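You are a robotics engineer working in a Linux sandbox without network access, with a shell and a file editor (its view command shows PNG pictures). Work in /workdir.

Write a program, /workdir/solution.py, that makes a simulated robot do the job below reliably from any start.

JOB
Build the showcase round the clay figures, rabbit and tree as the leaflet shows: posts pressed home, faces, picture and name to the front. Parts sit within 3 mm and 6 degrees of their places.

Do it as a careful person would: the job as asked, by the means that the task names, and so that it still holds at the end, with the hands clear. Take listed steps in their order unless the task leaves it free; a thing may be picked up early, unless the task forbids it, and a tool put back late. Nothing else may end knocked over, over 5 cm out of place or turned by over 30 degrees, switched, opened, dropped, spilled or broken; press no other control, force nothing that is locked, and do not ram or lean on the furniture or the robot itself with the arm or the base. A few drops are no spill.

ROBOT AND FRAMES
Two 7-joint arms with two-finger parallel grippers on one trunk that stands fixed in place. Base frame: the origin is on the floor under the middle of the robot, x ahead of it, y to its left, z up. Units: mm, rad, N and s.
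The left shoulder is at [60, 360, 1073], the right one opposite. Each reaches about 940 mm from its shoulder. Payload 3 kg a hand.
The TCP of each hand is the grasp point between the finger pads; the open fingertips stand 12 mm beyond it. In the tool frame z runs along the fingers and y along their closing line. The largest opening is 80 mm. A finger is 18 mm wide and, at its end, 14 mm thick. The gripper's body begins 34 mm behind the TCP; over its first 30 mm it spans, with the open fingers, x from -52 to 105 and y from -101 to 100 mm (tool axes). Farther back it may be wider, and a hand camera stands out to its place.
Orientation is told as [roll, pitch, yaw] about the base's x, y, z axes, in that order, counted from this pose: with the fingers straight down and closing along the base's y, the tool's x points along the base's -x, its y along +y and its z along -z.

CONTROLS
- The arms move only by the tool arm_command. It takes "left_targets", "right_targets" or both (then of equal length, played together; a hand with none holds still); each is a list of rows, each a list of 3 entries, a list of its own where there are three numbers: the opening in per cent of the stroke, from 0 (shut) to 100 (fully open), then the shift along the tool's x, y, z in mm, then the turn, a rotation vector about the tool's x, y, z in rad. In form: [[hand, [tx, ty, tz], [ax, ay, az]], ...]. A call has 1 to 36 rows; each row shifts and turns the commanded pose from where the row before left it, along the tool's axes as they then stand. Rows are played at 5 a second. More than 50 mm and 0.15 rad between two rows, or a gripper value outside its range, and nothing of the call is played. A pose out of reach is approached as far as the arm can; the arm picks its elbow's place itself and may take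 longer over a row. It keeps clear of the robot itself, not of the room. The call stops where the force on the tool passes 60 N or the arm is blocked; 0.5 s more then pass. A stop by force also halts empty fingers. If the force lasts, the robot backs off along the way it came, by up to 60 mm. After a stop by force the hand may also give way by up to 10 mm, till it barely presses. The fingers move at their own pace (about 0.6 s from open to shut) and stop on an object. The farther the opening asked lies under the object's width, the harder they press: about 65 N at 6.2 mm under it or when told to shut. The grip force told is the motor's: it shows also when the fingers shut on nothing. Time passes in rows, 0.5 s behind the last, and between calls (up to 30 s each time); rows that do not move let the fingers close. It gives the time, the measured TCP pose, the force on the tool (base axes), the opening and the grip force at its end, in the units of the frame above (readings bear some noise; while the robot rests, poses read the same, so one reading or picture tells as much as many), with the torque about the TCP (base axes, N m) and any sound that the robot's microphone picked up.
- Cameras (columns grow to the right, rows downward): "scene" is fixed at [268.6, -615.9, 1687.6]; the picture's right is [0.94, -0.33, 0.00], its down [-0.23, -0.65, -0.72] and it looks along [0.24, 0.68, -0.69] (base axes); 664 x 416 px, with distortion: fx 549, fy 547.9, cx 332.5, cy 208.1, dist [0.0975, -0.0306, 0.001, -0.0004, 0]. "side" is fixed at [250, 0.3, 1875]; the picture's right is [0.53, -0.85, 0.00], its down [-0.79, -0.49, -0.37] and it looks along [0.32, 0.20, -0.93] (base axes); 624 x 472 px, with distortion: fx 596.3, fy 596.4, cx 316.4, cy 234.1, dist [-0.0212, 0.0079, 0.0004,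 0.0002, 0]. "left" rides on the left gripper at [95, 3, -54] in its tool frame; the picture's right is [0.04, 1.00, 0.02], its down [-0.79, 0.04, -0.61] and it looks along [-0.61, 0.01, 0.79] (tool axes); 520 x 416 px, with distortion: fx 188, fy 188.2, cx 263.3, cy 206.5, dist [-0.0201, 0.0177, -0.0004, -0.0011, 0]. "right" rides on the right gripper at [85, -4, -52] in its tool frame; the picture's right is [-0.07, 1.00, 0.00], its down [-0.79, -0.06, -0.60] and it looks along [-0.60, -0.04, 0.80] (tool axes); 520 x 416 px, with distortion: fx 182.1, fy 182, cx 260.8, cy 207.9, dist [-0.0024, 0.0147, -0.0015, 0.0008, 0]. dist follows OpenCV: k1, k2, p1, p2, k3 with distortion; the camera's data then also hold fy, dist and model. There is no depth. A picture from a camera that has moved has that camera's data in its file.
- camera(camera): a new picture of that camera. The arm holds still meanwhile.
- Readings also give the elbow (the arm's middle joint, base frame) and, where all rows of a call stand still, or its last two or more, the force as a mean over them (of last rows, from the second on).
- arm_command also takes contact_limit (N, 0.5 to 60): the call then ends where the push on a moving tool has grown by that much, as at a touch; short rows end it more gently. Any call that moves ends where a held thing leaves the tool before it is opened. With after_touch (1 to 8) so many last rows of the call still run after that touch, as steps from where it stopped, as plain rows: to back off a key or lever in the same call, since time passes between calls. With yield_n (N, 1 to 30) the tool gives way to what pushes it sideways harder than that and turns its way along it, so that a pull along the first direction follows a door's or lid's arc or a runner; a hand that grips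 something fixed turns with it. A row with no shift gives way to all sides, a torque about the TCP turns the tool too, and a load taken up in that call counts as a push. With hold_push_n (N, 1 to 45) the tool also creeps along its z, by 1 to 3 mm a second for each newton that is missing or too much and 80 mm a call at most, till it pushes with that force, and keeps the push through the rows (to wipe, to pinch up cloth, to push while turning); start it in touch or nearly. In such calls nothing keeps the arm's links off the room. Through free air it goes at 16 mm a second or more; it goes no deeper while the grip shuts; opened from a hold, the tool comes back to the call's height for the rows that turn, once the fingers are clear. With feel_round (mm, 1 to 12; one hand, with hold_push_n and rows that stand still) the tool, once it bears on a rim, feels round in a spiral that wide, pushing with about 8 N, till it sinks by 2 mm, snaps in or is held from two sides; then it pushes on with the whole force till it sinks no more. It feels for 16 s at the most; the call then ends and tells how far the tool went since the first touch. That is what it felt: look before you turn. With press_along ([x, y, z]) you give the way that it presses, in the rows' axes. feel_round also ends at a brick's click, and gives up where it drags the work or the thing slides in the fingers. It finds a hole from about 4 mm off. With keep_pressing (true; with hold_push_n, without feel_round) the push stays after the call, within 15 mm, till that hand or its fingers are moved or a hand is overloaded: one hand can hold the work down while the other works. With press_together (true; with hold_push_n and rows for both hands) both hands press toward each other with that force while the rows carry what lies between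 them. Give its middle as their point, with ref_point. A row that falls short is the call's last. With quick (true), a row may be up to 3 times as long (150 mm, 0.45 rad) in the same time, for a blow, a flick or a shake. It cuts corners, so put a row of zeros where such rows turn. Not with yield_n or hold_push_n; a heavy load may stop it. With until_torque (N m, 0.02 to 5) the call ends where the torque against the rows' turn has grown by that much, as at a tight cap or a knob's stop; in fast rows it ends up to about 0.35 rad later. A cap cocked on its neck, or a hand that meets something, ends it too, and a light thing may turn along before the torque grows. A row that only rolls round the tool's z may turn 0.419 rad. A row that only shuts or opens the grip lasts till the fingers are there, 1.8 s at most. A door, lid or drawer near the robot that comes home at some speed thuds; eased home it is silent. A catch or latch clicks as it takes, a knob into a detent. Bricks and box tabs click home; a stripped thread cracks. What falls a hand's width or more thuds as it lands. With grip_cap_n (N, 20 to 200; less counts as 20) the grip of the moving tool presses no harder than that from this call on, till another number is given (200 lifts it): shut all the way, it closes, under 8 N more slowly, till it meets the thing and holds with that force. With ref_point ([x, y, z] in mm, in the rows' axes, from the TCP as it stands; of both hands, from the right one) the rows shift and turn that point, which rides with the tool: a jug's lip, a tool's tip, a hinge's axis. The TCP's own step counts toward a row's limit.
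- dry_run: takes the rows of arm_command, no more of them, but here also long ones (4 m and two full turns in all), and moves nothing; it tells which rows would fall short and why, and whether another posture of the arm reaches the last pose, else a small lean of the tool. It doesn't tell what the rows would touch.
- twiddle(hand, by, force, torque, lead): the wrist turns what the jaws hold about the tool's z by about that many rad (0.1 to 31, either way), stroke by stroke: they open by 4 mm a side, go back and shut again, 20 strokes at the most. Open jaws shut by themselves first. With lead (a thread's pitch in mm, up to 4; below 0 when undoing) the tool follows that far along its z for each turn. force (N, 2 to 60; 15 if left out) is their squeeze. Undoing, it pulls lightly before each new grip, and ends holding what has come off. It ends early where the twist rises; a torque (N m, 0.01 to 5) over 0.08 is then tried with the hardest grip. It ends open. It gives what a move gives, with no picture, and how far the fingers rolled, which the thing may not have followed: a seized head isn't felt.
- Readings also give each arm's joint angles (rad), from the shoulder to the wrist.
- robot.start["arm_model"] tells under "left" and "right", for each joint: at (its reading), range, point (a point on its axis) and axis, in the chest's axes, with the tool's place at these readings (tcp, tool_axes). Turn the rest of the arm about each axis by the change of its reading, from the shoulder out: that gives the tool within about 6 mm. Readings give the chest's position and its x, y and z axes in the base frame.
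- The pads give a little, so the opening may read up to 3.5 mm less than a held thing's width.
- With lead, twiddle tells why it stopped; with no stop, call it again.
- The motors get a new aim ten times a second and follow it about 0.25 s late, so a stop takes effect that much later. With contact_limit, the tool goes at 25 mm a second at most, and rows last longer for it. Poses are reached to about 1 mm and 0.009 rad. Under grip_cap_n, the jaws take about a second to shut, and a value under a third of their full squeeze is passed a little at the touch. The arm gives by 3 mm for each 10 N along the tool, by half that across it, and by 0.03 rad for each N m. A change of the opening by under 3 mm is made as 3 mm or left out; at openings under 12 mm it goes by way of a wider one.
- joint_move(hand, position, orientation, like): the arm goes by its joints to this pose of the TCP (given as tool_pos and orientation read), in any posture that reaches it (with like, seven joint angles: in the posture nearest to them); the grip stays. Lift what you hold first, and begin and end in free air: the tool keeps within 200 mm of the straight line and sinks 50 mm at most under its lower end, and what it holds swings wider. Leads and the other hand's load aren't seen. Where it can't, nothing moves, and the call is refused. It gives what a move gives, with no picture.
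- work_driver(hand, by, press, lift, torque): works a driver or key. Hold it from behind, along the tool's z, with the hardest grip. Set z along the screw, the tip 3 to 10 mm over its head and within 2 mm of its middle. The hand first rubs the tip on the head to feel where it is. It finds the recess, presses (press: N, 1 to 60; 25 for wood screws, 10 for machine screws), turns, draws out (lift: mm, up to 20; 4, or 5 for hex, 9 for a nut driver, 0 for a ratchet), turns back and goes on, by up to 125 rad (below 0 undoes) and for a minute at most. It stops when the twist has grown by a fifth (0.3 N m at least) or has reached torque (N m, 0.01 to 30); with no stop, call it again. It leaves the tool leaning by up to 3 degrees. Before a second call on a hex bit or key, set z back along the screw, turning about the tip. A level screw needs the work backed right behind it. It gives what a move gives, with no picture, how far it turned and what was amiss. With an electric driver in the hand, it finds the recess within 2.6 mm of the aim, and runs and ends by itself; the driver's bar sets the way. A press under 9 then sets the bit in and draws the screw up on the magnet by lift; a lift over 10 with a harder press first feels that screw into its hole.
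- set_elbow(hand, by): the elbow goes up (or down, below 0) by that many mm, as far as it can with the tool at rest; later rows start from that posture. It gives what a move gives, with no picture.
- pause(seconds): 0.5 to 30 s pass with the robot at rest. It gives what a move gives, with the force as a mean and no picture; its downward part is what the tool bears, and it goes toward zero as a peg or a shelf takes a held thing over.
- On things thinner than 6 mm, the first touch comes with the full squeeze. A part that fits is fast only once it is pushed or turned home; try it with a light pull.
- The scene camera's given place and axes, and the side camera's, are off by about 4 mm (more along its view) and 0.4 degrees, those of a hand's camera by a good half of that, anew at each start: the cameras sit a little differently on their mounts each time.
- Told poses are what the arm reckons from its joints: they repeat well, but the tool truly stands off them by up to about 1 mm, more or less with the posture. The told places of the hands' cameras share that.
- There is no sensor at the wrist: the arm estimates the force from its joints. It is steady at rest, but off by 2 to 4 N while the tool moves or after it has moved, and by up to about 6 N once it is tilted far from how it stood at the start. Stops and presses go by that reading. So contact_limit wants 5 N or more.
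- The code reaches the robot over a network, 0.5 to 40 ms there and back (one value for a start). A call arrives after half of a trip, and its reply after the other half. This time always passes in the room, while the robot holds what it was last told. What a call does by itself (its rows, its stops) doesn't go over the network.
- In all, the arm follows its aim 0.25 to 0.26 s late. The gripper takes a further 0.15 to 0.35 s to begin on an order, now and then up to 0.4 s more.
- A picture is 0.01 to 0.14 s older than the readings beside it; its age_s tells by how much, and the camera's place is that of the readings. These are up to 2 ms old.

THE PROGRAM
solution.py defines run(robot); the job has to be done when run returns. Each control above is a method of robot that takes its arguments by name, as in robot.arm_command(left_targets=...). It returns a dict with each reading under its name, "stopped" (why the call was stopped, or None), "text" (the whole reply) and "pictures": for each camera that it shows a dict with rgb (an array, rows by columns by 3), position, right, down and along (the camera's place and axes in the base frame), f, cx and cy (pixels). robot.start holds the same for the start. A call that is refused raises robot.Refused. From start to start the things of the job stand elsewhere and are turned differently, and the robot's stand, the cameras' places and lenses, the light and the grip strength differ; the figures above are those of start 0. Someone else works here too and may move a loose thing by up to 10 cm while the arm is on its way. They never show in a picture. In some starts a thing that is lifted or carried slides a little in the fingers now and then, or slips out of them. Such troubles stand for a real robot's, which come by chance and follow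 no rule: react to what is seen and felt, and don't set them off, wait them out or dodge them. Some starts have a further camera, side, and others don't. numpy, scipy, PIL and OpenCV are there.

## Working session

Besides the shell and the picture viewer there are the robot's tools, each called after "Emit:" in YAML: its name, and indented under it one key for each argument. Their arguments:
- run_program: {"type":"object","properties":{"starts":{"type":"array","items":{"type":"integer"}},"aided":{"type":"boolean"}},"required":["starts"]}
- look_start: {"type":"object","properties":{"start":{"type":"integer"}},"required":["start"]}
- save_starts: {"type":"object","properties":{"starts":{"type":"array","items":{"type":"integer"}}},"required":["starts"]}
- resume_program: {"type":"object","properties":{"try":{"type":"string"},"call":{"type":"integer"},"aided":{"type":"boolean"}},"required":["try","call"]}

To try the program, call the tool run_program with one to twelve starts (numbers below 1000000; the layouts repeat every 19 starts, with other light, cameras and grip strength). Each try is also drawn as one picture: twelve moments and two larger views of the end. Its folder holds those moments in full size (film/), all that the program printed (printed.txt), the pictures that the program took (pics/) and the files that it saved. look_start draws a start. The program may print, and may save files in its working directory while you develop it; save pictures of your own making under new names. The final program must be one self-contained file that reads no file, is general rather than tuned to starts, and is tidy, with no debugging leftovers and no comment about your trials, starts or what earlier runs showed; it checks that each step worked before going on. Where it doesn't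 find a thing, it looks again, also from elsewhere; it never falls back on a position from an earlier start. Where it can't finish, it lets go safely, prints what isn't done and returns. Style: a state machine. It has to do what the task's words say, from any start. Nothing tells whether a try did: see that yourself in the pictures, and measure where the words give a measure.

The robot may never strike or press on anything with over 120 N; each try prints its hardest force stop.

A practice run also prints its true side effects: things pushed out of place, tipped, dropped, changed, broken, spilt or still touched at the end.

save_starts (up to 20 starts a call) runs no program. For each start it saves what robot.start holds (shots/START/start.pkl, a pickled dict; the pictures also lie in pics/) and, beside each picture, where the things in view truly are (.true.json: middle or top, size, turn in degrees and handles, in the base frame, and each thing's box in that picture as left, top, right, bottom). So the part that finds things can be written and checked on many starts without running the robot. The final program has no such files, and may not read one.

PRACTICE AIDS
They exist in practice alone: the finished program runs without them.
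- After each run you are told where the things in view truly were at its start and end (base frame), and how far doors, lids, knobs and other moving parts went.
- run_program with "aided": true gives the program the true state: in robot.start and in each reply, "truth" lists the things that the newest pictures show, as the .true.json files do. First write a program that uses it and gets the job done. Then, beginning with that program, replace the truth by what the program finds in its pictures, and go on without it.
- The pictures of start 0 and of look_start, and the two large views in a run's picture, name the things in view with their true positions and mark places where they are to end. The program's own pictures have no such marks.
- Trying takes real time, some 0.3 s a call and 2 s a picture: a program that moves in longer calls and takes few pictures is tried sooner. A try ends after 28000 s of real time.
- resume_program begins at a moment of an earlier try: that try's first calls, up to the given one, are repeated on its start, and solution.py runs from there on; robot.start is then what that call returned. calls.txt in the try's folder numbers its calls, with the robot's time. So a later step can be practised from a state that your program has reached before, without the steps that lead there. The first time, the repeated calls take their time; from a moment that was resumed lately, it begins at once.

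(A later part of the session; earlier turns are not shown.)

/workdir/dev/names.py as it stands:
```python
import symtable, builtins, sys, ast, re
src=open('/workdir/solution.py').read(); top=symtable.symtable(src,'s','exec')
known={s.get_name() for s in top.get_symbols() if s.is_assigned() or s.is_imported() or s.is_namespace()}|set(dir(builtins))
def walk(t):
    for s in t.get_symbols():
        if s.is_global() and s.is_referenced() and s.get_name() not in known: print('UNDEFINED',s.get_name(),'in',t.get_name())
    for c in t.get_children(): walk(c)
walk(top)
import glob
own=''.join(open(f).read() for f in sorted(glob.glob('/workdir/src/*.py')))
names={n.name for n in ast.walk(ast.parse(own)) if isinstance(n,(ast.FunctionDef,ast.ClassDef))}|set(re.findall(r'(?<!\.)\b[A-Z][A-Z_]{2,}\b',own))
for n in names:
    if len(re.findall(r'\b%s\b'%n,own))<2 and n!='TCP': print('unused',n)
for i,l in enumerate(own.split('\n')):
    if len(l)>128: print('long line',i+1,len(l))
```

View /workdir/v/a.png

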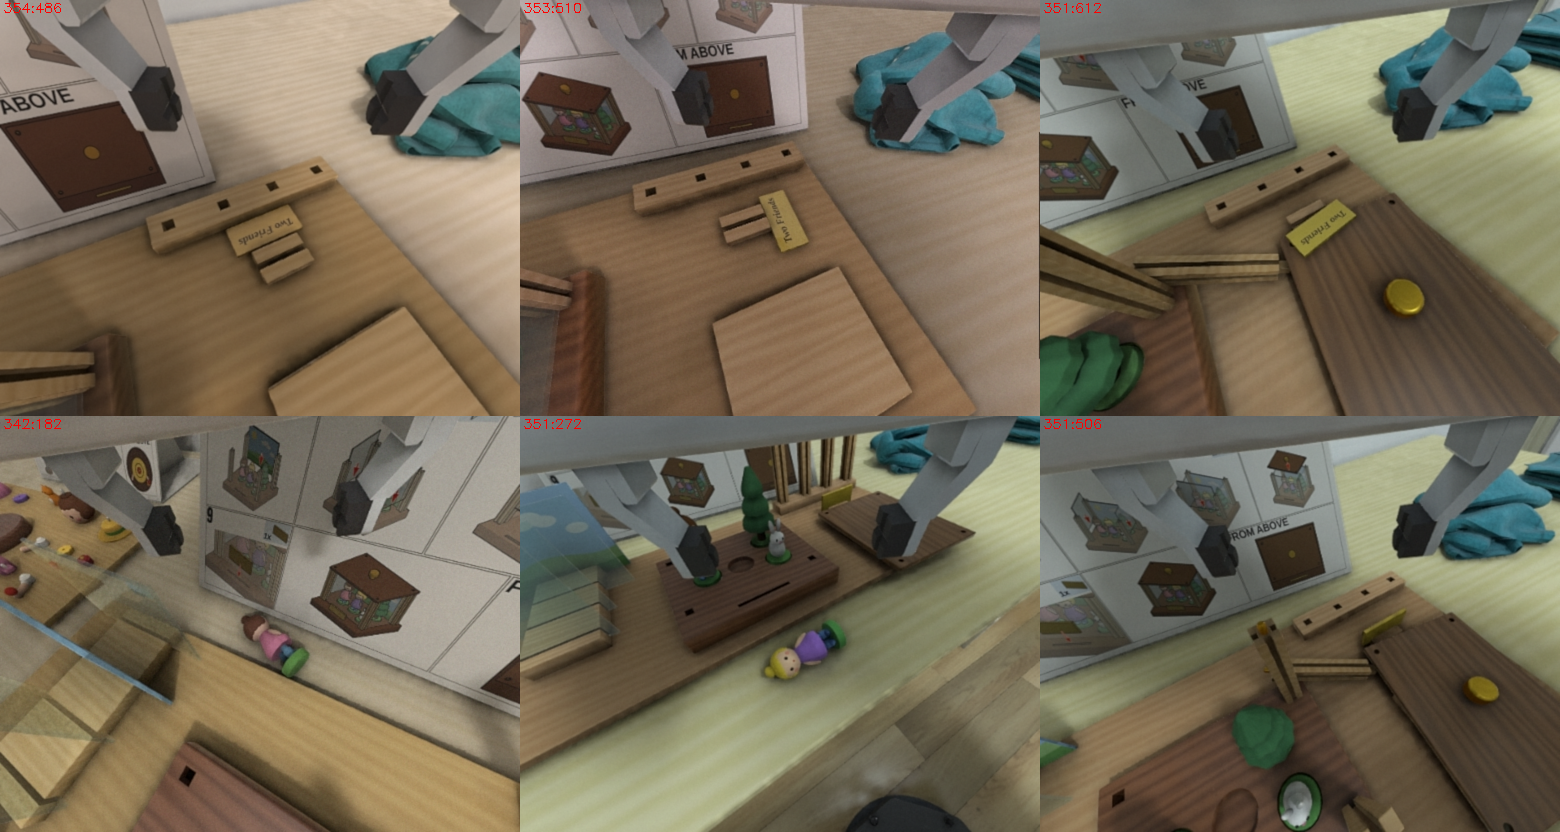

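```bash
cd /workdir && cat build.sh && wc -l src/* dev/*.py | tail -60
```

```text
#!/bin/bash
# build.sh            -> final program;  build.sh dev/x.py ... -> with logging and extra files
cd /workdir
if [ $# -eq 0 ]; then cat src/*.py > solution.py; else cat src/*.py "$@" dev/log.py > solution.py; fi
python -m py_compile solution.py && wc -l solution.py
python dev/names.py
    11 dev/calls.py
    34 dev/common.py
    40 dev/drop.py
    38 dev/e1.py
    57 dev/e2.py
    29 dev/e3.py
    35 dev/e4.py
    39 dev/e5.py
    85 dev/e6.py
    32 dev/e7.py
     6 dev/ed.py
    28 dev/figdata.py
    37 dev/figtest.py
    86 dev/fm.py
     8 dev/frames.py
    10 dev/lax.py
    31 dev/log.py
    29 dev/m1.py
    30 dev/m2.py
    15 dev/m3.py
    14 dev/m4.py
    19 dev/m5.py
    94 dev/mock.py
    17 dev/moves.py
    15 dev/names.py
     4 dev/show.py
    19 dev/stats.py
     8 dev/t1.py
    36 dev/t10.py
    11 dev/t11.py
    17 dev/t12.py
     8 dev/t13.py
     7 dev/t14.py
    14 dev/t15.py
    18 dev/t16.py
    10 dev/t17.py
    11 dev/t18.py
     6 dev/t19.py
     8 dev/t2.py
    47 dev/t20.py
    20 dev/t21.py
    24 dev/t22.py
    18 dev/t23.py
     8 dev/t24.py
    22 dev/t25.py
    11 dev/t26.py
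    13 dev/t27.py
     9 dev/t3.py
    28 dev/t4.py
     4 dev/t5.py
    13 dev/t6.py
    16 dev/t7.py
    15 dev/t8.py
    24 dev/t9.py
    96 dev/trace.py
    19 dev/v1.py
   116 dev/vlib.py
    45 dev/xlib.py
    12 dev/z.py
  3460 total
```

```bash
cd /workdir && cat src/00_head.py src/10_vision.py
```

```text
"""Builds the showcase round the clay figures in the leaflet's order, guided by the hands' cameras and by touch."""

import copy
import heapq
import itertools
import math
from collections import namedtuple

import cv2
import numpy as np
from scipy import ndimage

# ---------------------------------------------------------------- pictures


def turn(vector):
    """Rotation matrix of a rotation vector."""
    return cv2.Rodrigues(np.asarray(vector, float))[0]


def turn_z(angle):
    c, s = math.cos(angle), math.sin(angle)
    return np.array([[c, -s, 0.0], [s, c, 0.0], [0.0, 0.0, 1.0]])


def wrap(angle, period=2 * math.pi):
    return (angle + period / 2) % period - period / 2


def unit(vectors):
    return vectors / np.maximum(np.linalg.norm(vectors, axis=-1, keepdims=True), 1e-9)


class Frame:
    """Where a thing stands: its origin and axes in the base frame, and its size against the drawing's."""

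    def __init__(self, origin, axes, scale=1.0):
        self.origin, self.axes, self.scale = np.array(origin, float), np.array(axes, float), scale

    @property
    def yaw(self):
        return math.atan2(self.axes[1, 0], self.axes[0, 0])

    def to_base(self, points):
        return self.origin + self.scale * np.asarray(points, float) @ self.axes.T

    def to_local(self, points):
        return (np.asarray(points, float) - self.origin) @ self.axes / self.scale

    def child(self, place, yaw=0.0, lean=(0.0, 0.0)):
        return Frame(self.to_base(place), self.axes @ turn([lean[0], lean[1], 0]) @ turn_z(yaw), self.scale)

    def carry(self, inner):
        """The frame that is given in this one's axes, in the base frame."""
        return Frame(self.to_base(inner.origin), self.axes @ inner.axes, self.scale * inner.scale)

    def inverse(self):
        return Frame(self.to_local(np.zeros(3)), self.axes.T, 1 / self.scale)

    def sees(self, other):
        """The other frame in this one's axes."""
        return self.inverse().carry(other)

    def edges(self, rows):
        return np.c_[self.to_base(rows[:, :3]), rows[:, 3:6] @ self.axes.T, rows[:, 6:9] @ self.axes.T]

    def shifted(self, way):
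        return Frame(self.origin + way, self.axes, self.scale)

    def nudged(self, about, change):
        """This frame, shifted along and turned about the axes of another."""
        swing = turn(about.axes @ change[3:])
        return Frame(about.origin + swing @ (self.origin - about.origin) + about.axes @ change[:3],
                     swing @ self.axes, self.scale)


LEVEL = Frame(np.zeros(3), np.eye(3))

# Mixes of the colours: the picture as it is, and those in which glass, brass and paper show dark.
PLAIN, GLASS, BRASS, PAPER = None, (3, -3, 0), (0, -3, 3), (3, 0, -3)


class Shot:
    """A picture with its camera. fix corrects the told place and axes, in the camera's axes."""

    def __init__(self, picture, fix=None):
        self.rgb = np.asarray(picture["rgb"], np.float32)
        u, _, vt = np.linalg.svd([picture["right"], picture["down"], picture["along"]])
        self.told_axes = u @ vt
        self.told_place = np.array(picture["position"], float)
        self.focal = np.array([picture["f"], picture.get("fy", picture["f"])], float)
        self.centre = np.array([picture["cx"], picture["cy"]], float)
        self.dist = np.array(picture.get("dist", np.zeros(5)), float)
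        self.free = np.ones(self.rgb.shape[:2], np.uint8)
        self.tool, self.opening, self.tone, self.maps = None, None, None, {}
        self.correct(np.zeros(6) if fix is None else fix)

    def correct(self, fix):
        self.place = self.told_place + self.told_axes.T @ fix[:3]
        self.axes = turn(fix[3:6]) @ self.told_axes

    def without(self, body):
        """This shot with what the body covers left out."""
        other = copy.copy(self)
        other.free, other.maps = self.free.copy(), {}
        cv2.fillConvexPoly(other.free, cv2.convexHull(np.rint(self.project(body)).astype(np.int32)), 0)
        return other

    def filtered(self, mix):
        """This shot in one tone, mixed from the logarithms of its colours."""
        if mix is None:
            return self
        if mix not in self.maps:
            tone = np.log(cv2.GaussianBlur(self.rgb, (0, 0), 0.6) + 20) @ np.array(mix, np.float32)
            other = self.maps[mix] = copy.copy(self)
            other.rgb, other.maps = 100 * np.exp(np.clip(tone - np.median(tone), -2, 1))[..., None], {}
        return self.maps[mix]

    def light(self, blur):
        if blur not in self.maps:
            self.maps[blur] = np.log(cv2.GaussianBlur(self.rgb, (0, 0), blur) + 20).reshape(self.rgb.shape)
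        return self.maps[blur]

    def project(self, points):
        q = (np.asarray(points, float) - self.place) @ self.axes.T
        depth = np.maximum(q[..., 2], 1.0)
        x, y = np.clip(q[..., 0] / depth, -3, 3), np.clip(q[..., 1] / depth, -3, 3)
        k1, k2, p1, p2, k3 = self.dist
        r = np.minimum(x * x + y * y, 4.0)
        gain = 1 + r * (k1 + r * (k2 + r * k3))
        u = x * gain + 2 * p1 * x * y + p2 * (r + 2 * x * x)
        v = y * gain + p1 * (r + 2 * y * y) + 2 * p2 * x * y
        return np.stack([u, v], -1) * self.focal + self.centre

    def rays(self, pixels):
        matrix = np.array([[self.focal[0], 0, self.centre[0]], [0, self.focal[1], self.centre[1]], [0, 0, 1]])
        flat = cv2.undistortPoints(np.asarray(pixels, float).reshape(-1, 1, 2), matrix, self.dist)[:, 0]
        return unit(np.c_[flat, np.ones(len(flat))] @ self.axes)

    def holds(self, pixels):
        """Which pixels lie in the picture."""
        return np.all((pixels >= 2) & (pixels < np.array(self.free.shape[::-1]) - 3), -1)

    def shows(self, pixels):
        """Which pixels lie in the picture and are not covered by the hand."""
        inside = self.holds(pixels)
        at = np.rint(pixels * inside[..., None]).astype(int)
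        return inside & (self.free[at[..., 1], at[..., 0]] > 0)

    def sample(self, pixels, image=None):
        image = self.rgb if image is None else image
        flat = np.asarray(pixels, np.float32).reshape(-1, 2)
        padded = np.zeros((-(-len(flat) // 1024) * 1024, 2), np.float32)
        padded[:len(flat)] = flat
        out = cv2.remap(image, padded.reshape(-1, 1024, 2), None, cv2.INTER_CUBIC, borderMode=cv2.BORDER_REPLICATE)
        return out.reshape((-1,) + image.shape[2:])[:len(flat)].reshape(pixels.shape[:-1] + image.shape[2:])


# An edge model is an array with a row for each point: its place, the edge's direction there,
# and a direction toward the darker side (zero where that is not known).


def line(a, b, count, dark=(0, 0, 0), trim=0.08):
    a, b = np.asarray(a, float), np.asarray(b, float)
    t = np.linspace(trim, 1 - trim, count)[:, None]
    return np.c_[a + t * (b - a), np.tile(np.r_[unit(b - a), dark], (count, 1))]


def oblong(x, y, z, width, depth, counts, dark_inside=0, trim=0.08):
    w, d = width / 2, depth / 2
    rows = []
    for s in (-1, 1):
        rows.append(line((x - w, y + s * d, z), (x + w, y + s * d, z), counts[0], (0, -s * dark_inside, 0), trim))
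        rows.append(line((x + s * w, y - d, z), (x + s * w, y + d, z), counts[1], (-s * dark_inside, 0, 0), trim))
    return np.vstack(rows)


def ring(x, y, z, radius, count, dark_inside=0):
    a = (np.arange(count) + 0.5) * 2 * math.pi / count
    out = np.c_[np.cos(a), np.sin(a), np.zeros(count)]
    return np.c_[(x, y, z) + radius * out, -out[:, 1], out[:, 0], out[:, 2], -dark_inside * out]


def box_outline(size, eye, step):
    """The outline, dark inside, of a box that stands on the origin."""
    half, middle, rows = np.array(size) / 2, np.array([0, 0, size[2] / 2]), []
    for axis, s, t in itertools.product(range(3), (-1, 1), (-1, 1)):
        along, first, second = np.roll(np.eye(3), -axis, 0) * [[1], [s], [t]]
        centre = middle + (first + second) * half
        if ((eye - centre) @ first > 0) != ((eye - centre) @ second > 0):
            count = math.ceil(size[axis] / step)
            rows.append(line(centre - along * half, centre + along * half, count, -first - second, 0.5 / count))
    return np.vstack(rows)


def in_picture(shot, edges):
    """The edges' pixels, their directions along and across, and the sign of their dark side."""
    at = shot.project(edges[:, :3])
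    along = unit(shot.project(edges[:, :3] + 0.5 * edges[:, 3:6]) - at)
    across = np.c_[-along[:, 1], along[:, 0]]
    dark = shot.project(edges[:, :3] + 0.5 * edges[:, 6:9]) - at
    return at, along, across, np.sign(np.round(np.sum(dark * across, 1), 3))


def edge_votes(shot, edges, shifts, width):
    """How clearly the edges show at each shift, summed over them, and how many of them are in view."""
    _, _, across, sign = in_picture(shot, edges)
    pixels, light = shot.project(edges[:, :3] + shifts[:, None]), shot.light(0.55 * width)
    step = shot.sample(pixels - width * across, light) - shot.sample(pixels + width * across, light)
    step = np.where(sign == 0, np.sqrt(np.mean(step ** 2, 2)), sign * step.mean(2))
    seen = shot.shows(pixels)
    return np.sum(step / (np.abs(step) + 0.12) * seen, 1), seen.sum(1)


def find_edges(shot, edges, reach):
    """Looks across each model edge for the picture's edge: normals, places and whether one was found."""
    at, along, across, sign = in_picture(shot, edges)
    steps = np.arange(-reach - 1.5, reach + 1.6, 0.5)
    spots = at[:, None, None] + steps[:, None, None] * across[:, None, None]
    profile = shot.sample(spots + np.array([-1.2, 0, 1.2])[:, None] * along[:, None, None]).mean(2)
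    slope = (profile[:, 4:] + profile[:, 3:-1] - profile[:, 1:-3] - profile[:, :-4]) / 3
    steps = steps[2:-2]
    strength = np.where(sign[:, None] == 0, np.sqrt((slope ** 2).mean(2)), -sign[:, None] * slope.mean(2))
    mid = strength[:, 1:-1]
    peaks = np.where((mid >= strength[:, :-2]) & (mid > strength[:, 2:]), mid, 0)
    best = np.argmax(peaks * np.exp(-0.5 * (steps[1:-1] / reach) ** 2), 1)
    rows = np.arange(len(at))
    a, b, c = (strength[rows, best + i] for i in range(3))
    shift = steps[best + 1] + 0.25 * np.clip((c - a) / np.maximum(2 * b - a - c, 1e-6), -1, 1)
    found = (peaks[rows, best] > 2.0) & shot.holds(at)
    return across, at + shift[:, None] * across, found


Fit = namedtuple("Fit", "x share rms spread")


def fit_edges(shots, model, start, spread, reaches=(5, 3, 2), visible=None, prior=None):
    """Fits the numbers of model(x, shot) to the edges in the shots; spread says how far each may stray."""
    x, spread = np.array(start, float), np.array(spread, float)
    prior = x.copy() if prior is None else np.array(prior, float)
    for reach in reaches:
        targets, wanted = [], 0
        for shot in shots:
            edges = model(x, shot)
            across, place, found = find_edges(shot, edges, reach)
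            pixels = shot.project(edges[:, :3])
            seen = shot.shows(pixels) if visible is None else shot.holds(pixels) & visible(x, shot, edges)
            wanted += seen.sum()
            targets.append((across, place, found & seen))

        def misses(values):
            parts = []
            for shot, (across, place, use) in zip(shots, targets):
                points = model(values, shot)[use, :3]
                parts.append(np.sum((shot.project(points) - place[use]) * across[use], 1))
            return np.concatenate(parts)

        miss = misses(x)
        jacobian = np.array([misses(x + step) - miss for step in np.diag(spread * 1e-3)]).T * 1e3
        change = np.zeros(len(x))
        for width in (reach, reach / 2, reach / 4, reach / 5):
            weight = 1 / (1 + ((miss + jacobian @ change) / width) ** 2) ** 2
            normal = jacobian.T @ (jacobian * weight[:, None]) + np.eye(len(x))
            change = -np.linalg.solve(normal, jacobian.T @ (weight * miss) + (x - prior) / spread)
        x = x + change * spread
    miss = misses(x)
    good = np.abs(miss) < 0.8
    rms = float(np.sqrt(np.mean(miss[good] ** 2))) if good.any() else 9.0
    return Fit(x, good.sum() / max(wanted, 12), rms, np.sqrt(np.diag(np.linalg.inv(normal))) * spread)
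```

```bash
cd /workdir && cat src/20_arm.py src/30_plinth.py
```

```text
# ---------------------------------------------------------------- arms

# A pose is [x, y, z, yaw, lean_x, lean_y]: the tool is turned about the vertical by yaw,
# which is not wrapped, and then leant by a level rotation vector.

FINGERS_DOWN = np.diag([-1.0, 1.0, -1.0])
UP = np.array([0.0, 0.0, 1.0])
STROKE, RELEASE = 80.0, 10.0  # the widest opening, and by how much the fingers open to let go
GENTLE, FIRM = 20.0, 200.0  # caps on the grip force


class Trouble(Exception):
    """A step did not work out."""


def axes_of(pose):
    return turn([pose[4], pose[5], 0]) @ turn_z(pose[3]) @ FINGERS_DOWN


def lean_toward(direction):
    """The level rotation vector that turns the vertical into this direction."""
    pivot = np.cross(UP, direction)
    return unit(pivot) * math.atan2(np.linalg.norm(pivot), direction[2])


def pose_of(place, axes, near_yaw=0.0):
    lean = lean_toward(-axes[:, 2])
    rest = turn(-lean) @ axes @ FINGERS_DOWN
    return np.r_[place, near_yaw + wrap(math.atan2(rest[1, 0], rest[0, 0]) - near_yaw), lean[:2]]


def frame_of(pose):
    return Frame(pose[:3], axes_of(pose))


def shifted(pose, shift):
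    return np.r_[pose[:3] + shift, pose[3:]]


def at_height(pose, z):
    return np.r_[pose[:2], z, pose[3:]]


def aim_after_stop(path, pose):
    """The arm's aim once it has stopped at the pose: on the path, unless it has given way to the side."""
    play = np.array([0.8, 0.8, 0.8, 0.007, 0.007, 0.007])
    starts, ways = (np.array(path[:-1]) - pose) / play, np.diff(path, axis=0) / play
    shares = -np.sum(starts * ways, 1) / np.maximum(np.sum(ways ** 2, 1), 1e-9)
    nearest = min(starts + np.clip(shares, 0, 1)[:, None] * ways, key=np.linalg.norm)
    return pose + play * np.clip(nearest, -1, 1)


def corners(low, high):
    return np.array(list(itertools.product(*zip(low, high))), float)


def finger_edges(opening):
    """The edges of the pads that the hand's own camera sees, in the tool's axes."""
    rows = []
    for s in (-1, 1):
        inner, back, outer = (s * (opening / 2 + d) for d in (0, 9.37, 14.28))
        rows += [line((8.8, back, -5.4), (8.8, back, 9.75), 8, (0, -s, 0), 0.15),
                 line((8.8, inner, 9.75), (8.8, back, 9.75), 5, (0, 0, -1), 0.25),
                 line((-8.8, inner, -5.4), (-8.8, back, -5.4), 5, (1, 0, 0), 0.25),
                 line((8.8, outer, -5.4), (8.8, outer, 9.75), 5, trim=0.15)]
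    return np.vstack(rows)


class Arm:
    """One arm with its gripper and camera."""

    def __init__(self, robot, side):
        self.robot, self.side = robot, side
        self.sign = 1 if side == "left" else -1
        model = robot.start["arm_model"][side]
        joints = np.array(model["point"], float)
        self.shoulder = joints[0] + robot.start["chest position"]
        self.span = np.linalg.norm(joints[3] - joints[0]) + np.linalg.norm(joints[4] - joints[3])
        to_wrist = np.array(model["tool_axes"]) @ (joints[4] - model["tcp"])
        self.wrist_back, self.wrist_aside = -to_wrist[2], math.hypot(*to_wrist[:2])
        self.pose, self.snapped = np.zeros(6), False
        self.take(robot.start)
        self.aim = self.pose.copy()
        self.asked = min(self.opening, STROKE)
        self.fix, self.board, self.leaflet = np.zeros(6), None, None
        self.mounts, self.tones = [], []
        self.rest = np.array([600.0, self.sign * 560.0, self.shoulder[2] - 80, 0, 0, 0])
        self.easy_joints = list(model["at"])

    def take(self, reply):
        def read(name):
            return np.array(reply[f"{self.side}_{name}"], float)

        roll, pitch, yaw = read("orientation")
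        axes = turn_z(yaw) @ turn([0, pitch, 0]) @ turn([roll, 0, 0]) @ FINGERS_DOWN
        self.pose = pose_of(read("tool_pos"), axes, self.pose[3])
        self.joints, self.opening = read("joint angles"), float(read("opening"))
        self.snapped |= "snap" in str(reply.get("heard"))

    def slack(self, pose):
        """How far the arm is from being fully stretched at this pose."""
        back = -axes_of(pose)[:, 2]
        way = self.shoulder - pose[:3] - self.wrist_back * back
        along = way @ back
        return self.span - math.hypot(along, np.linalg.norm(way - along * back) - self.wrist_aside)

    def easy_yaw(self, place):
        """The yaw at which the last joint is in the middle of its range."""
        way = place[:2] - self.shoulder[:2]
        return math.atan2(way[1], way[0]) - self.sign * math.pi / 4

    def holding(self, held, frame):
        """The pose at which a thing that is held so has this frame on the board."""
        tool = self.board.carry(frame).carry(held.inverse())
        return pose_of(tool.origin, tool.axes, self.easy_yaw(tool.origin))

    def within_reach(self, pose, slack=22.0):
        """The pose, leant toward the shoulder no more than it takes to reach it."""
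        pose = np.array(pose, float)
        step = 0.03 * np.cross(UP, unit((self.shoulder - pose[:3]) * [1, 1, 0]))[:2]
        for _ in range(18):
            if self.slack(pose) < slack:
                pose[4:] += step
        while self.slack(pose) < slack:
            pose[:2] += 5 * unit(self.shoulder[:2] - pose[:2])
        return pose

    def targets(self, path):
        """The rows that lead through the poses, as the argument of a call."""
        rows = []
        for last, pose in zip([self.aim, *path], path):
            step = frame_of(last).sees(frame_of(pose))
            rows.append([100 * self.asked / STROKE, step.origin.tolist(), cv2.Rodrigues(step.axes)[0].ravel().tolist()])
        return {f"{self.side}_targets": rows}

    def can_follow(self, poses):
        poses = [self.within_reach(pose, 3.0) for pose in poses]
        path = [step for ends in zip([self.aim, *poses], poses) for step in np.linspace(*ends, 6)[1:]]
        return "fall short" not in self.robot.dry_run(**self.targets(path))["text"]

    def cramped(self):
        """Whether the shoulder or the wrist has swung over into a posture that leaves little play."""
        return (self.joints[1] < 0 and abs(self.joints[2]) > 1.2) or abs(self.joints[4]) > 1.7

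    def unwind(self):
        """Goes from its rest into free air, takes its easy posture there and comes back."""
        self.move(shifted(self.rest, (-120, -40 * self.sign, 70)))
        self.take(self.robot.joint_move(hand=self.side, position=self.aim[:3].tolist(), orientation=[0, 0, 0],
                                        like=self.easy_joints))
        self.aim = self.pose.copy()
        self.move(self.rest)

    def play(self, path, **options):
        """Sends the poses as rows, one each; returns why the arm stopped early, if it did."""
        for first in range(0, len(path), 36):
            part = path[first:first + 36]
            reply = self.robot.arm_command(**self.targets(part), **options)
            self.pose[3] = (self.aim[3] + part[-1][3]) / 2
            self.take(reply)
            self.aim = aim_after_stop([self.aim, *part], self.pose) if reply["stopped"] else np.array(part[-1], float)
            if reply["stopped"]:
                return reply["stopped"]
        return None

    def path(self, *poses, step=40.0, eased=True):
        rows, last = [], self.aim
        for pose in poses:
            way = np.asarray(pose, float) - last
            size = max(np.linalg.norm(way[:3]) / step, (abs(way[3]) + np.linalg.norm(way[4:])) / 0.14)
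            count = max(1, math.ceil(size))
            shares = np.r_[0.4, np.ones(count), 0.4] if eased and count > 1 else np.ones(count)
            rows += [last + way * t for t in np.cumsum(shares) / shares.sum()]
            last = rows[-1]
        return rows

    def move(self, *poses, step=40.0, settle=0):
        """Goes through free air along the poses and stands still for some rows."""
        rows = self.path(*poses, step=step)
        stopped = self.play(rows + [rows[-1]] * settle)
        miss = self.pose - rows[-1]
        if stopped or np.linalg.norm(miss[:3]) > 6 or np.linalg.norm(miss[3:]) > 0.06:
            self.aim = self.pose.copy()
            raise Trouble(f"the {self.side} arm did not get there ({stopped or 'it fell short'})")
        self.aim += 0.3 * miss

    def feel(self, pose, limit=7.0, step=5.0):
        """Goes toward the pose; tells whether it met something, which it did if a second go gets no farther."""
        way = unit(pose[:3] - self.aim[:3])
        for go in range(6):
            before = self.pose[:3].copy()
            if not self.play(self.path(pose, step=step, eased=False) + [pose], contact_limit=limit):
                return False
            if self.snapped or (go and (self.pose[:3] - before) @ way < 1.0):
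                break
            step = min(step, 2.5)
        return True

    def feel_along(self, poses, limit=7.0):
        return any(self.feel(pose, limit) for pose in poses)

    def grip(self, opening, force=None):
        self.asked, self.snapped = float(np.clip(opening, 0, STROKE)), False
        self.play([self.aim] * 2, **({} if force is None else {"grip_cap_n": force}))

    def look(self):
        """A picture of the hand's camera, with the fingers masked and the tool's pose beside it."""
        shot = Shot(self.robot.camera(camera=self.side)["pictures"][self.side], self.fix)
        self.mounts.append(shot.told_axes @ np.c_[axes_of(self.pose), self.pose[:3] - shot.told_place])
        mount = np.mean(self.mounts, 0)
        u, _, vt = np.linalg.svd(shot.told_axes.T @ mount[:, :3])
        shot.tool = Frame(shot.told_place + shot.told_axes.T @ mount[:, 3], u @ vt)
        self.tones.append(shot.rgb.mean((0, 1)))
        shot.opening, shot.tone = self.opening, np.mean(self.tones[:2], 0)
        half = self.opening / 2
        for s in (-1, 1):
            pad = corners((-10, half - 2, -8), (10, half + 17, 12))
            shank = np.vstack([corners((-11, half + 4, -6), (11, half + 18, -6)),
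                               corners((-12, half + 9, -38), (12, half + 29, -21))])
            for body in (pad, shank):
                shot = shot.without(shot.tool.to_base(body * [1, s, 1]))
        return shot.without(shot.tool.to_base(corners((-20, -100, -60), (22, 100, -33))))


# ---------------------------------------------------------------- the plinth

# The kit's drawing, in mm at scale 1. The board's frame has its origin under the plinth's middle,
# x to the right as seen from the front, y to the back and z up.

PLINTH_TOP = 22.0
HOLES = [(-75, 60), (75, 60), (-75, -40), (75, -40)]
SLOT = (0, -62)
SEATS = {"pink figure": (-42, 2), "purple figure": (0, 2), "rabbit": (44, -13), "tree": (44, 32)}
PLINTH_EDGES = np.vstack(
    [oblong(x, y, PLINTH_TOP, 8.5, 8.5, (3, 3), 1, 0.3) for x, y in HOLES]
    + [oblong(*SLOT, PLINTH_TOP, 60.9, 4.55, (10, 0), 1, 0.1), oblong(*SLOT, PLINTH_TOP, 60.9, 4.55, (0, 2), 1, 0.45)]
    + [ring(x, y, PLINTH_TOP, 16.5, 16, 1) for x, y in SEATS.values()])


def plan_view(shot, frame, xs, ys, z):
    """The picture as it would look from above on a level plane, and where it shows that plane."""
    x, y = np.meshgrid(xs, ys)
    pixels = shot.project(frame.to_base(np.stack([x, y, np.full(x.shape, z)], -1)))
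    return shot.sample(pixels), shot.shows(pixels)


def dark_spots(view, valid, size):
    """How much darker than its surroundings each small spot of the view is."""
    light = np.log(np.maximum(view.mean(2), 0) + 12)
    disc = cv2.getStructuringElement(cv2.MORPH_ELLIPSE, (size, size))
    depth = cv2.morphologyEx(light, cv2.MORPH_BLACKHAT, disc) * valid
    return cv2.GaussianBlur(np.minimum(depth, 0.8).astype(np.float32), (0, 0), 1.0)


def slid(image, shift):
    """The image read at each pixel plus the shift."""
    matrix = np.array([[1, 0, shift[0]], [0, 1, shift[1]]], float)
    return cv2.warpAffine(image, matrix, image.shape[::-1], flags=cv2.INTER_LINEAR | cv2.WARP_INVERSE_MAP)


def spot_plinth(shot, z, middle, span):
    """Searches a level plane for the pattern of four holes and a slot: score, holes' pixels and middle."""
    cell = 2.0
    xs, ys = (np.arange(m - s, m + s, cell) for m, s in zip(middle, span))
    spots = dark_spots(*plan_view(shot, LEVEL, xs, ys, z), 9)
    marks = np.array(HOLES + [(x, SLOT[1]) for x in (-22, 0, 22)], float)
    plain = np.array([(-75, 10), (75, 10), (-35, 60), (0, 60), (-35, -40), (0, -40), (35, -45), (-55, -62), (55, -62)])
    best = (-1.0, None)
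    for yaw in np.radians(np.arange(-120, -59, 2.0)):
        for scale in np.arange(0.84, 1.15, 0.03):
            form = scale * turn_z(yaw)[:2, :2]
            layers = np.array([slid(spots, form @ mark / cell) for mark in marks])
            clutter = np.mean([slid(spots, form @ mark / cell) for mark in plain], 0)
            score = (layers.mean(0) + layers.min(0)) / 2 - clutter
            row, column = np.unravel_index(np.argmax(score), score.shape)
            if score[row, column] > best[0]:
                best = (float(score[row, column]), marks[:4] @ form.T + (xs[column], ys[row]))
    return best[0], shot.project(np.c_[best[1], np.full(4, z)]), best[1].mean(0)


def board_from_sightings(sightings):
    """The board's frame from the holes' pixels in two or more pictures."""
    holes = []
    for index in range(4):
        normal, target = np.zeros((3, 3)), np.zeros(3)
        for shot, pixels in sightings:
            ray = shot.rays(pixels[index])[0]
            across = np.eye(3) - np.outer(ray, ray)
            normal, target = normal + across, target + across @ shot.place
        holes.append(np.linalg.solve(normal, target))
    holes = np.array(holes)
    seen, drawn = holes[:, :2] @ [1, 1j], np.array(HOLES) @ [1, 1j]
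    form = np.vdot(drawn - drawn.mean(), seen) / np.sum(np.abs(drawn - drawn.mean()) ** 2)
    origin = seen.mean() - form * drawn.mean()
    return Frame((origin.real, origin.imag, holes[:, 2].mean() - PLINTH_TOP * abs(form)),
                 turn_z(np.angle(form)), abs(form))


def camera_shift(shots):
    """A first fix for a hand's camera: the shift that best lays the drawn fingers on the seen ones."""
    across = np.arange(-7, 7.1, 0.5)
    shifts = np.array(list(itertools.product(across, across, np.arange(-10, 10.1, 1.0))))
    score = 0
    for shot in shots:
        shot.correct(np.zeros(6))
        edges = shot.tool.edges(finger_edges(shot.opening))
        light = np.log(cv2.GaussianBlur(shot.rgb.mean(2), (0, 0), 0.7) + 10)
        points = edges[:, :3] - (shifts @ shot.axes)[:, None]
        outside, inside = (shot.sample(shot.project(points + s * edges[:, 6:9]), light) for s in (-0.9, 0.9))
        score = score + np.clip(outside - inside, -0.2, 0.5).mean(1)
    return np.r_[shifts[np.argmax(score)], 0, 0, 0]


def calibrate(shots, board, fix, reaches):
    """Fits the board's frame and the camera's seat on the hand to the plinth's and the fingers' edges."""
    def board_at(x):
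        top = board.child((x[0], x[1], PLINTH_TOP + x[2]), x[3], x[4:6])
        return Frame(top.origin, top.axes, x[6]).child((0, 0, -PLINTH_TOP))

    def model(x, shot):
        shot.correct(x[7:])
        return np.vstack([board_at(x).edges(PLINTH_EDGES), shot.tool.edges(finger_edges(shot.opening))])

    def visible(x, shot, edges):
        return shot.shows(shot.project(edges[:, :3])) | (np.arange(len(edges)) >= len(PLINTH_EDGES))

    board = Frame(board.origin, turn_z(board.yaw), board.scale)
    spread = [10, 10, 10, 0.05, 0.002, 0.002, 0.03, 4, 4, 8, 0.008, 0.008, 0.008]
    start = np.r_[np.zeros(6), board.scale, np.zeros(6)]
    fit = fit_edges(shots, model, np.r_[start[:7], fix], spread, reaches, visible=visible, prior=start)
    return board_at(fit.x), fit.x[7:], fit
```

```bash
cd /workdir && cat src/40_survey.py src/50_plan.py
```

```text
def sight_plinth(arm, guesses):
    """Looks down from above each guess in turn till two pictures agree on where the plinth is."""
    height = arm.shoulder[2] - 50
    plane = height - 250
    for guess in guesses:
        sightings = []
        for aside in (30, 110, -40):
            arm.move(arm.within_reach([min(guess[0] - 50, 620), guess[1] + arm.sign * aside, height, 0, 0, 0]), settle=2)
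            shot = arm.look()
            score, pixels, place = spot_plinth(shot, plane, guess, (220, 320))
            if score > 0.28:
                sightings.append((shot, pixels))
                guess = place
            if len(sightings) >= 2:
                board = board_from_sightings(sightings[-2:])
                if 0.8 < board.scale < 1.15:
                    yield board, [shot for shot, _ in sightings[-2:]]


def view_pose(arm, board, place, yaw, lean=0.0):
    """A pose with the TCP at a place of the board; yaw 0 looks to the back, lean makes the view flatter."""
    yaw += board.yaw + math.pi / 2
    return arm.within_reach(np.r_[board.to_base(place), yaw, lean * math.sin(yaw), -lean * math.cos(yaw)])


def sight_leaflet(board, shots):
    """The frame, on the board, of the edge on which the leaflet stands behind the racks."""
    foot, views = line((-160, 0, 0), (160, 0, 0), 40, UP, 0), []
    for shot in shots:
        for box in (((-290, -95, 0), (300, 168, 0)), ((-270, 130, 0), (-120, 145, 105)), ((120, 125, 0), (290, 150, 120))):
            shot = shot.without(board.to_base(corners(*box)))
        views.append(shot.filtered(PAPER))
    feet = [LEVEL.child((0, 205, TABLE[6]), yaw) for yaw in spaced(0.2, 0.01)]
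    shifts = np.outer(spaced(45, 1.5), (0, 1, 0))
    votes = np.array([sum(edge_votes(view, board.carry(frame).edges(foot), board.to_base(shifts) - board.origin, 2)[0]
                          for view in views) for frame in feet])
    which, where = np.unravel_index(np.argmax(votes), votes.shape)
    return feet[which].shifted(shifts[where]) if votes.max() > 25 else LEVEL.child((0, 180, TABLE[6]))


def survey(arm, guesses):
    """Finds the plinth and the leaflet with this hand's camera and learns how that camera sits on the hand."""
    for board, shots in sight_plinth(arm, guesses):
        board, fix, fit = calibrate(shots, board, camera_shift(shots), (6, 4, 2))
        if fit.share < 0.4:
            continue
        views = [((0, 10, 190), 0.0), ((0, 10, 135), 0.0), ((0, 0, 135), -1.3 * arm.sign), ((0, -25, 135), -2.5 * arm.sign)]
        for place, yaw in views:
            arm.fix = fix
            arm.move(view_pose(arm, board, place, yaw), settle=3)
            shots.append(arm.look())
            board, fix, fit = calibrate(shots, board, fix, (5, 3, 2))
            if fit.share < 0.5:
                break
        else:
            arm.fix, arm.board, arm.leaflet = fix, board, sight_leaflet(board, shots[:4])
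            return
    raise Trouble("the plinth was not found")


# ---------------------------------------------------------------- room for the hand

# Solids are upright prisms with rounded corners in the board's frame:
# x, y, yaw, half width, half depth, radius of the corners and top.

TABLE = (0, 310, 0, 900, 500, 0, -12)
BOARD = (5, 32, 0, 290, 125, 0, 0)
PANE_RACK = (-195, 67, 0, 35, 80, 0, 15)
POST_RACK = (205, 135, 0, 85, 15, 0, 14)
HOLDER = (205, 75, 0, 20, 12, 0, 8)
PAD = (210, -30, 0, 50, 40, 0, 10)
GROUND = [TABLE, BOARD, PANE_RACK, POST_RACK, HOLDER, PAD]
STOCK = ([(-195, y + 2, 0, half, 1.5, 5, 101) for y, half in ((0, 42), (45, 42), (90, 67), (135, 67))]
         + [(x, 135, 0, 8, 8, 0, 120) for x in (135, 181, 227, 273)])
KEEP_OFF = [(-620, 360, 0, 300, 300, 0, 50), (650, 350, 0, 300, 300, 0, 50)]
OPEN_SPOTS = [(x, -135, TABLE[6]) for x in (0, -70, 70)]
LEAFLET_NORMAL = np.array([0, -0.892, 0.451])

# A grasp has the TCP at a point of the thing. At yaw 0 the fingers close along its x and the camera
# is on its -y side; pitch leans the hand toward the camera's side.
Grasp = namedtuple("Grasp", "point yaw pitch width opening cost")
Plan = namedtuple("Plan", "arm grasp source goal")


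def box_points(low, high, step):
    """Points on the faces of a box."""
    sides = [np.linspace(a, b, max(2, math.ceil((b - a) / step) + 1)) for a, b in zip(low, high)]
    points = np.array(list(itertools.product(*sides)))
    return points[np.any((points == low) | (points == high), 1)]


FINGER_POINTS = np.vstack([box_points((-9, 0, -8), (9, 14.5, 12), 5), box_points((-10, 6, -16), (10, 21, -14), 5),
                           box_points((-11, 11, -34), (11, 27, -23), 6)])
BODY_POINTS = np.vstack([box_points((-21, -101, -70), (21, 101, -35), 12),
                         box_points((-32, -101, -110), (32, 101, -80), 30),
                         box_points((-53, -18, -83), (-30, 18, -45), 10),
                         box_points((80, -20, -60), (104, 20, -46), 10),
                         box_points((68, -20, -86), (116, 20, -60), 12),
                         box_points((-70, -70, -270), (70, 70, -112), 45)])


def finger_points(opening):
    return np.vstack([(FINGER_POINTS + (0, opening / 2, 0)) * (1, s, 1) for s in (-1, 1)])


def hand_points(*openings):
    return np.vstack([BODY_POINTS, *map(finger_points, openings)])


def tips_over(floor, pitch, scale):
    """The height of a grasp at which the fingertips stay just over a floor."""
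    return floor + (12 * abs(math.cos(pitch)) + 9 * abs(math.sin(pitch)) + 2) / scale


def held_by(grasp, scale):
    """The thing's frame in the tool's axes."""
    axes = (turn_z(grasp.yaw + math.pi / 2) @ turn([0, -grasp.pitch, 0]) @ FINGERS_DOWN).T
    return Frame(-scale * axes @ grasp.point, axes, scale)


def beside(points, solids):
    """For each solid and point, how far the point lies beside the solid as seen from above."""
    x, y, yaw, width, depth, radius, _ = np.array(solids, float).T[:, :, None]
    flat = (points[:, 0] - x + 1j * (points[:, 1] - y)) * np.exp(-1j * yaw)
    dx, dy = np.abs(flat.real) - width, np.abs(flat.imag) - depth
    return np.hypot(np.maximum(dx, 0), np.maximum(dy, 0)) + np.minimum(np.maximum(dx, dy), 0) - radius


def top_under(points, solids, margin=0.0):
    return np.max(np.where(beside(points, solids) < margin, np.array(solids)[:, 6:], TABLE[6]), 0)


def in_sight(points, eye, solids):
    steps = (points + np.arange(2, 150, 4)[:, None, None] * unit(eye - points)).reshape(-1, 3)
    return np.all((top_under(steps, solids, -0.5) < steps[:, 2]).reshape(-1, len(points)), 0)


def gap_to(points, solids):
    """The least distance from the points to the solids; heights are better known and count double."""
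    aside, above = beside(points, solids), 2 * (points[:, 2] - np.array(solids)[:, 6:])
    return np.min(np.hypot(np.maximum(aside, 0), np.maximum(above, 0)) + np.minimum(np.maximum(aside, above), 0))


def clearance(arm, pose, opening, solids):
    """How near the hand comes to anything at this pose."""
    points = arm.board.to_local(frame_of(pose).to_base(hand_points(opening)))
    return arm.board.scale * min(gap_to(points, solids), np.min(arm.leaflet.to_local(points) @ LEAFLET_NORMAL) - 6)


def strain(arm, pose, rise, opening, solids):
    """What speaks against this pose; infinite where the arm cannot take it and rise from it."""
    twist, lean = abs(pose[3] - arm.easy_yaw(pose)), np.linalg.norm(pose[4:])
    slack = min(arm.slack(pose), arm.slack(shifted(pose, rise * UP)))
    if twist > 2.5 + 0.4 * lean or slack < 10 or lean > 1.25:
        return math.inf
    room = clearance(arm, pose, opening, solids)
    if room < 1.5:
        return math.inf
    return 0.1 * twist + max(twist - 1.8, 0) + 1.5 * lean + max(35 - slack, 0) ** 2 / 150 + max(9 - room, 0) ** 2 / 12


def ranked_plans(arms, grasps, sources, goals, solids):
    """The plans with their costs, the cheapest first. Sources and goals are frames, each with a cost."""
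    def strain_at(plan, frame, rise, opening):
        pose = plan.arm.holding(held_by(plan.grasp, plan.arm.board.scale), frame)
        return strain(plan.arm, pose, rise, opening, solids)

    def add(cost, plan, checked=False):
        if cost < math.inf:
            heapq.heappush(heap, (cost, next(order), plan, checked))

    heap, order = [], itertools.count()
    for (rank, arm), grasp, (extra, source) in itertools.product(enumerate(arms), grasps, sources):
        add(0.7 * rank + extra + grasp.cost, Plan(arm, grasp, source, None))
    while heap:
        cost, _, plan, checked = heapq.heappop(heap)
        if checked:
            yield cost, plan
        elif plan.goal:
            add(cost + strain_at(plan, plan.goal, 140, plan.grasp.width + RELEASE), plan, True)
        else:
            cost += strain_at(plan, plan.source, 60, plan.grasp.opening)
            for extra, goal in goals:
                add(cost + extra, plan._replace(goal=goal))
```

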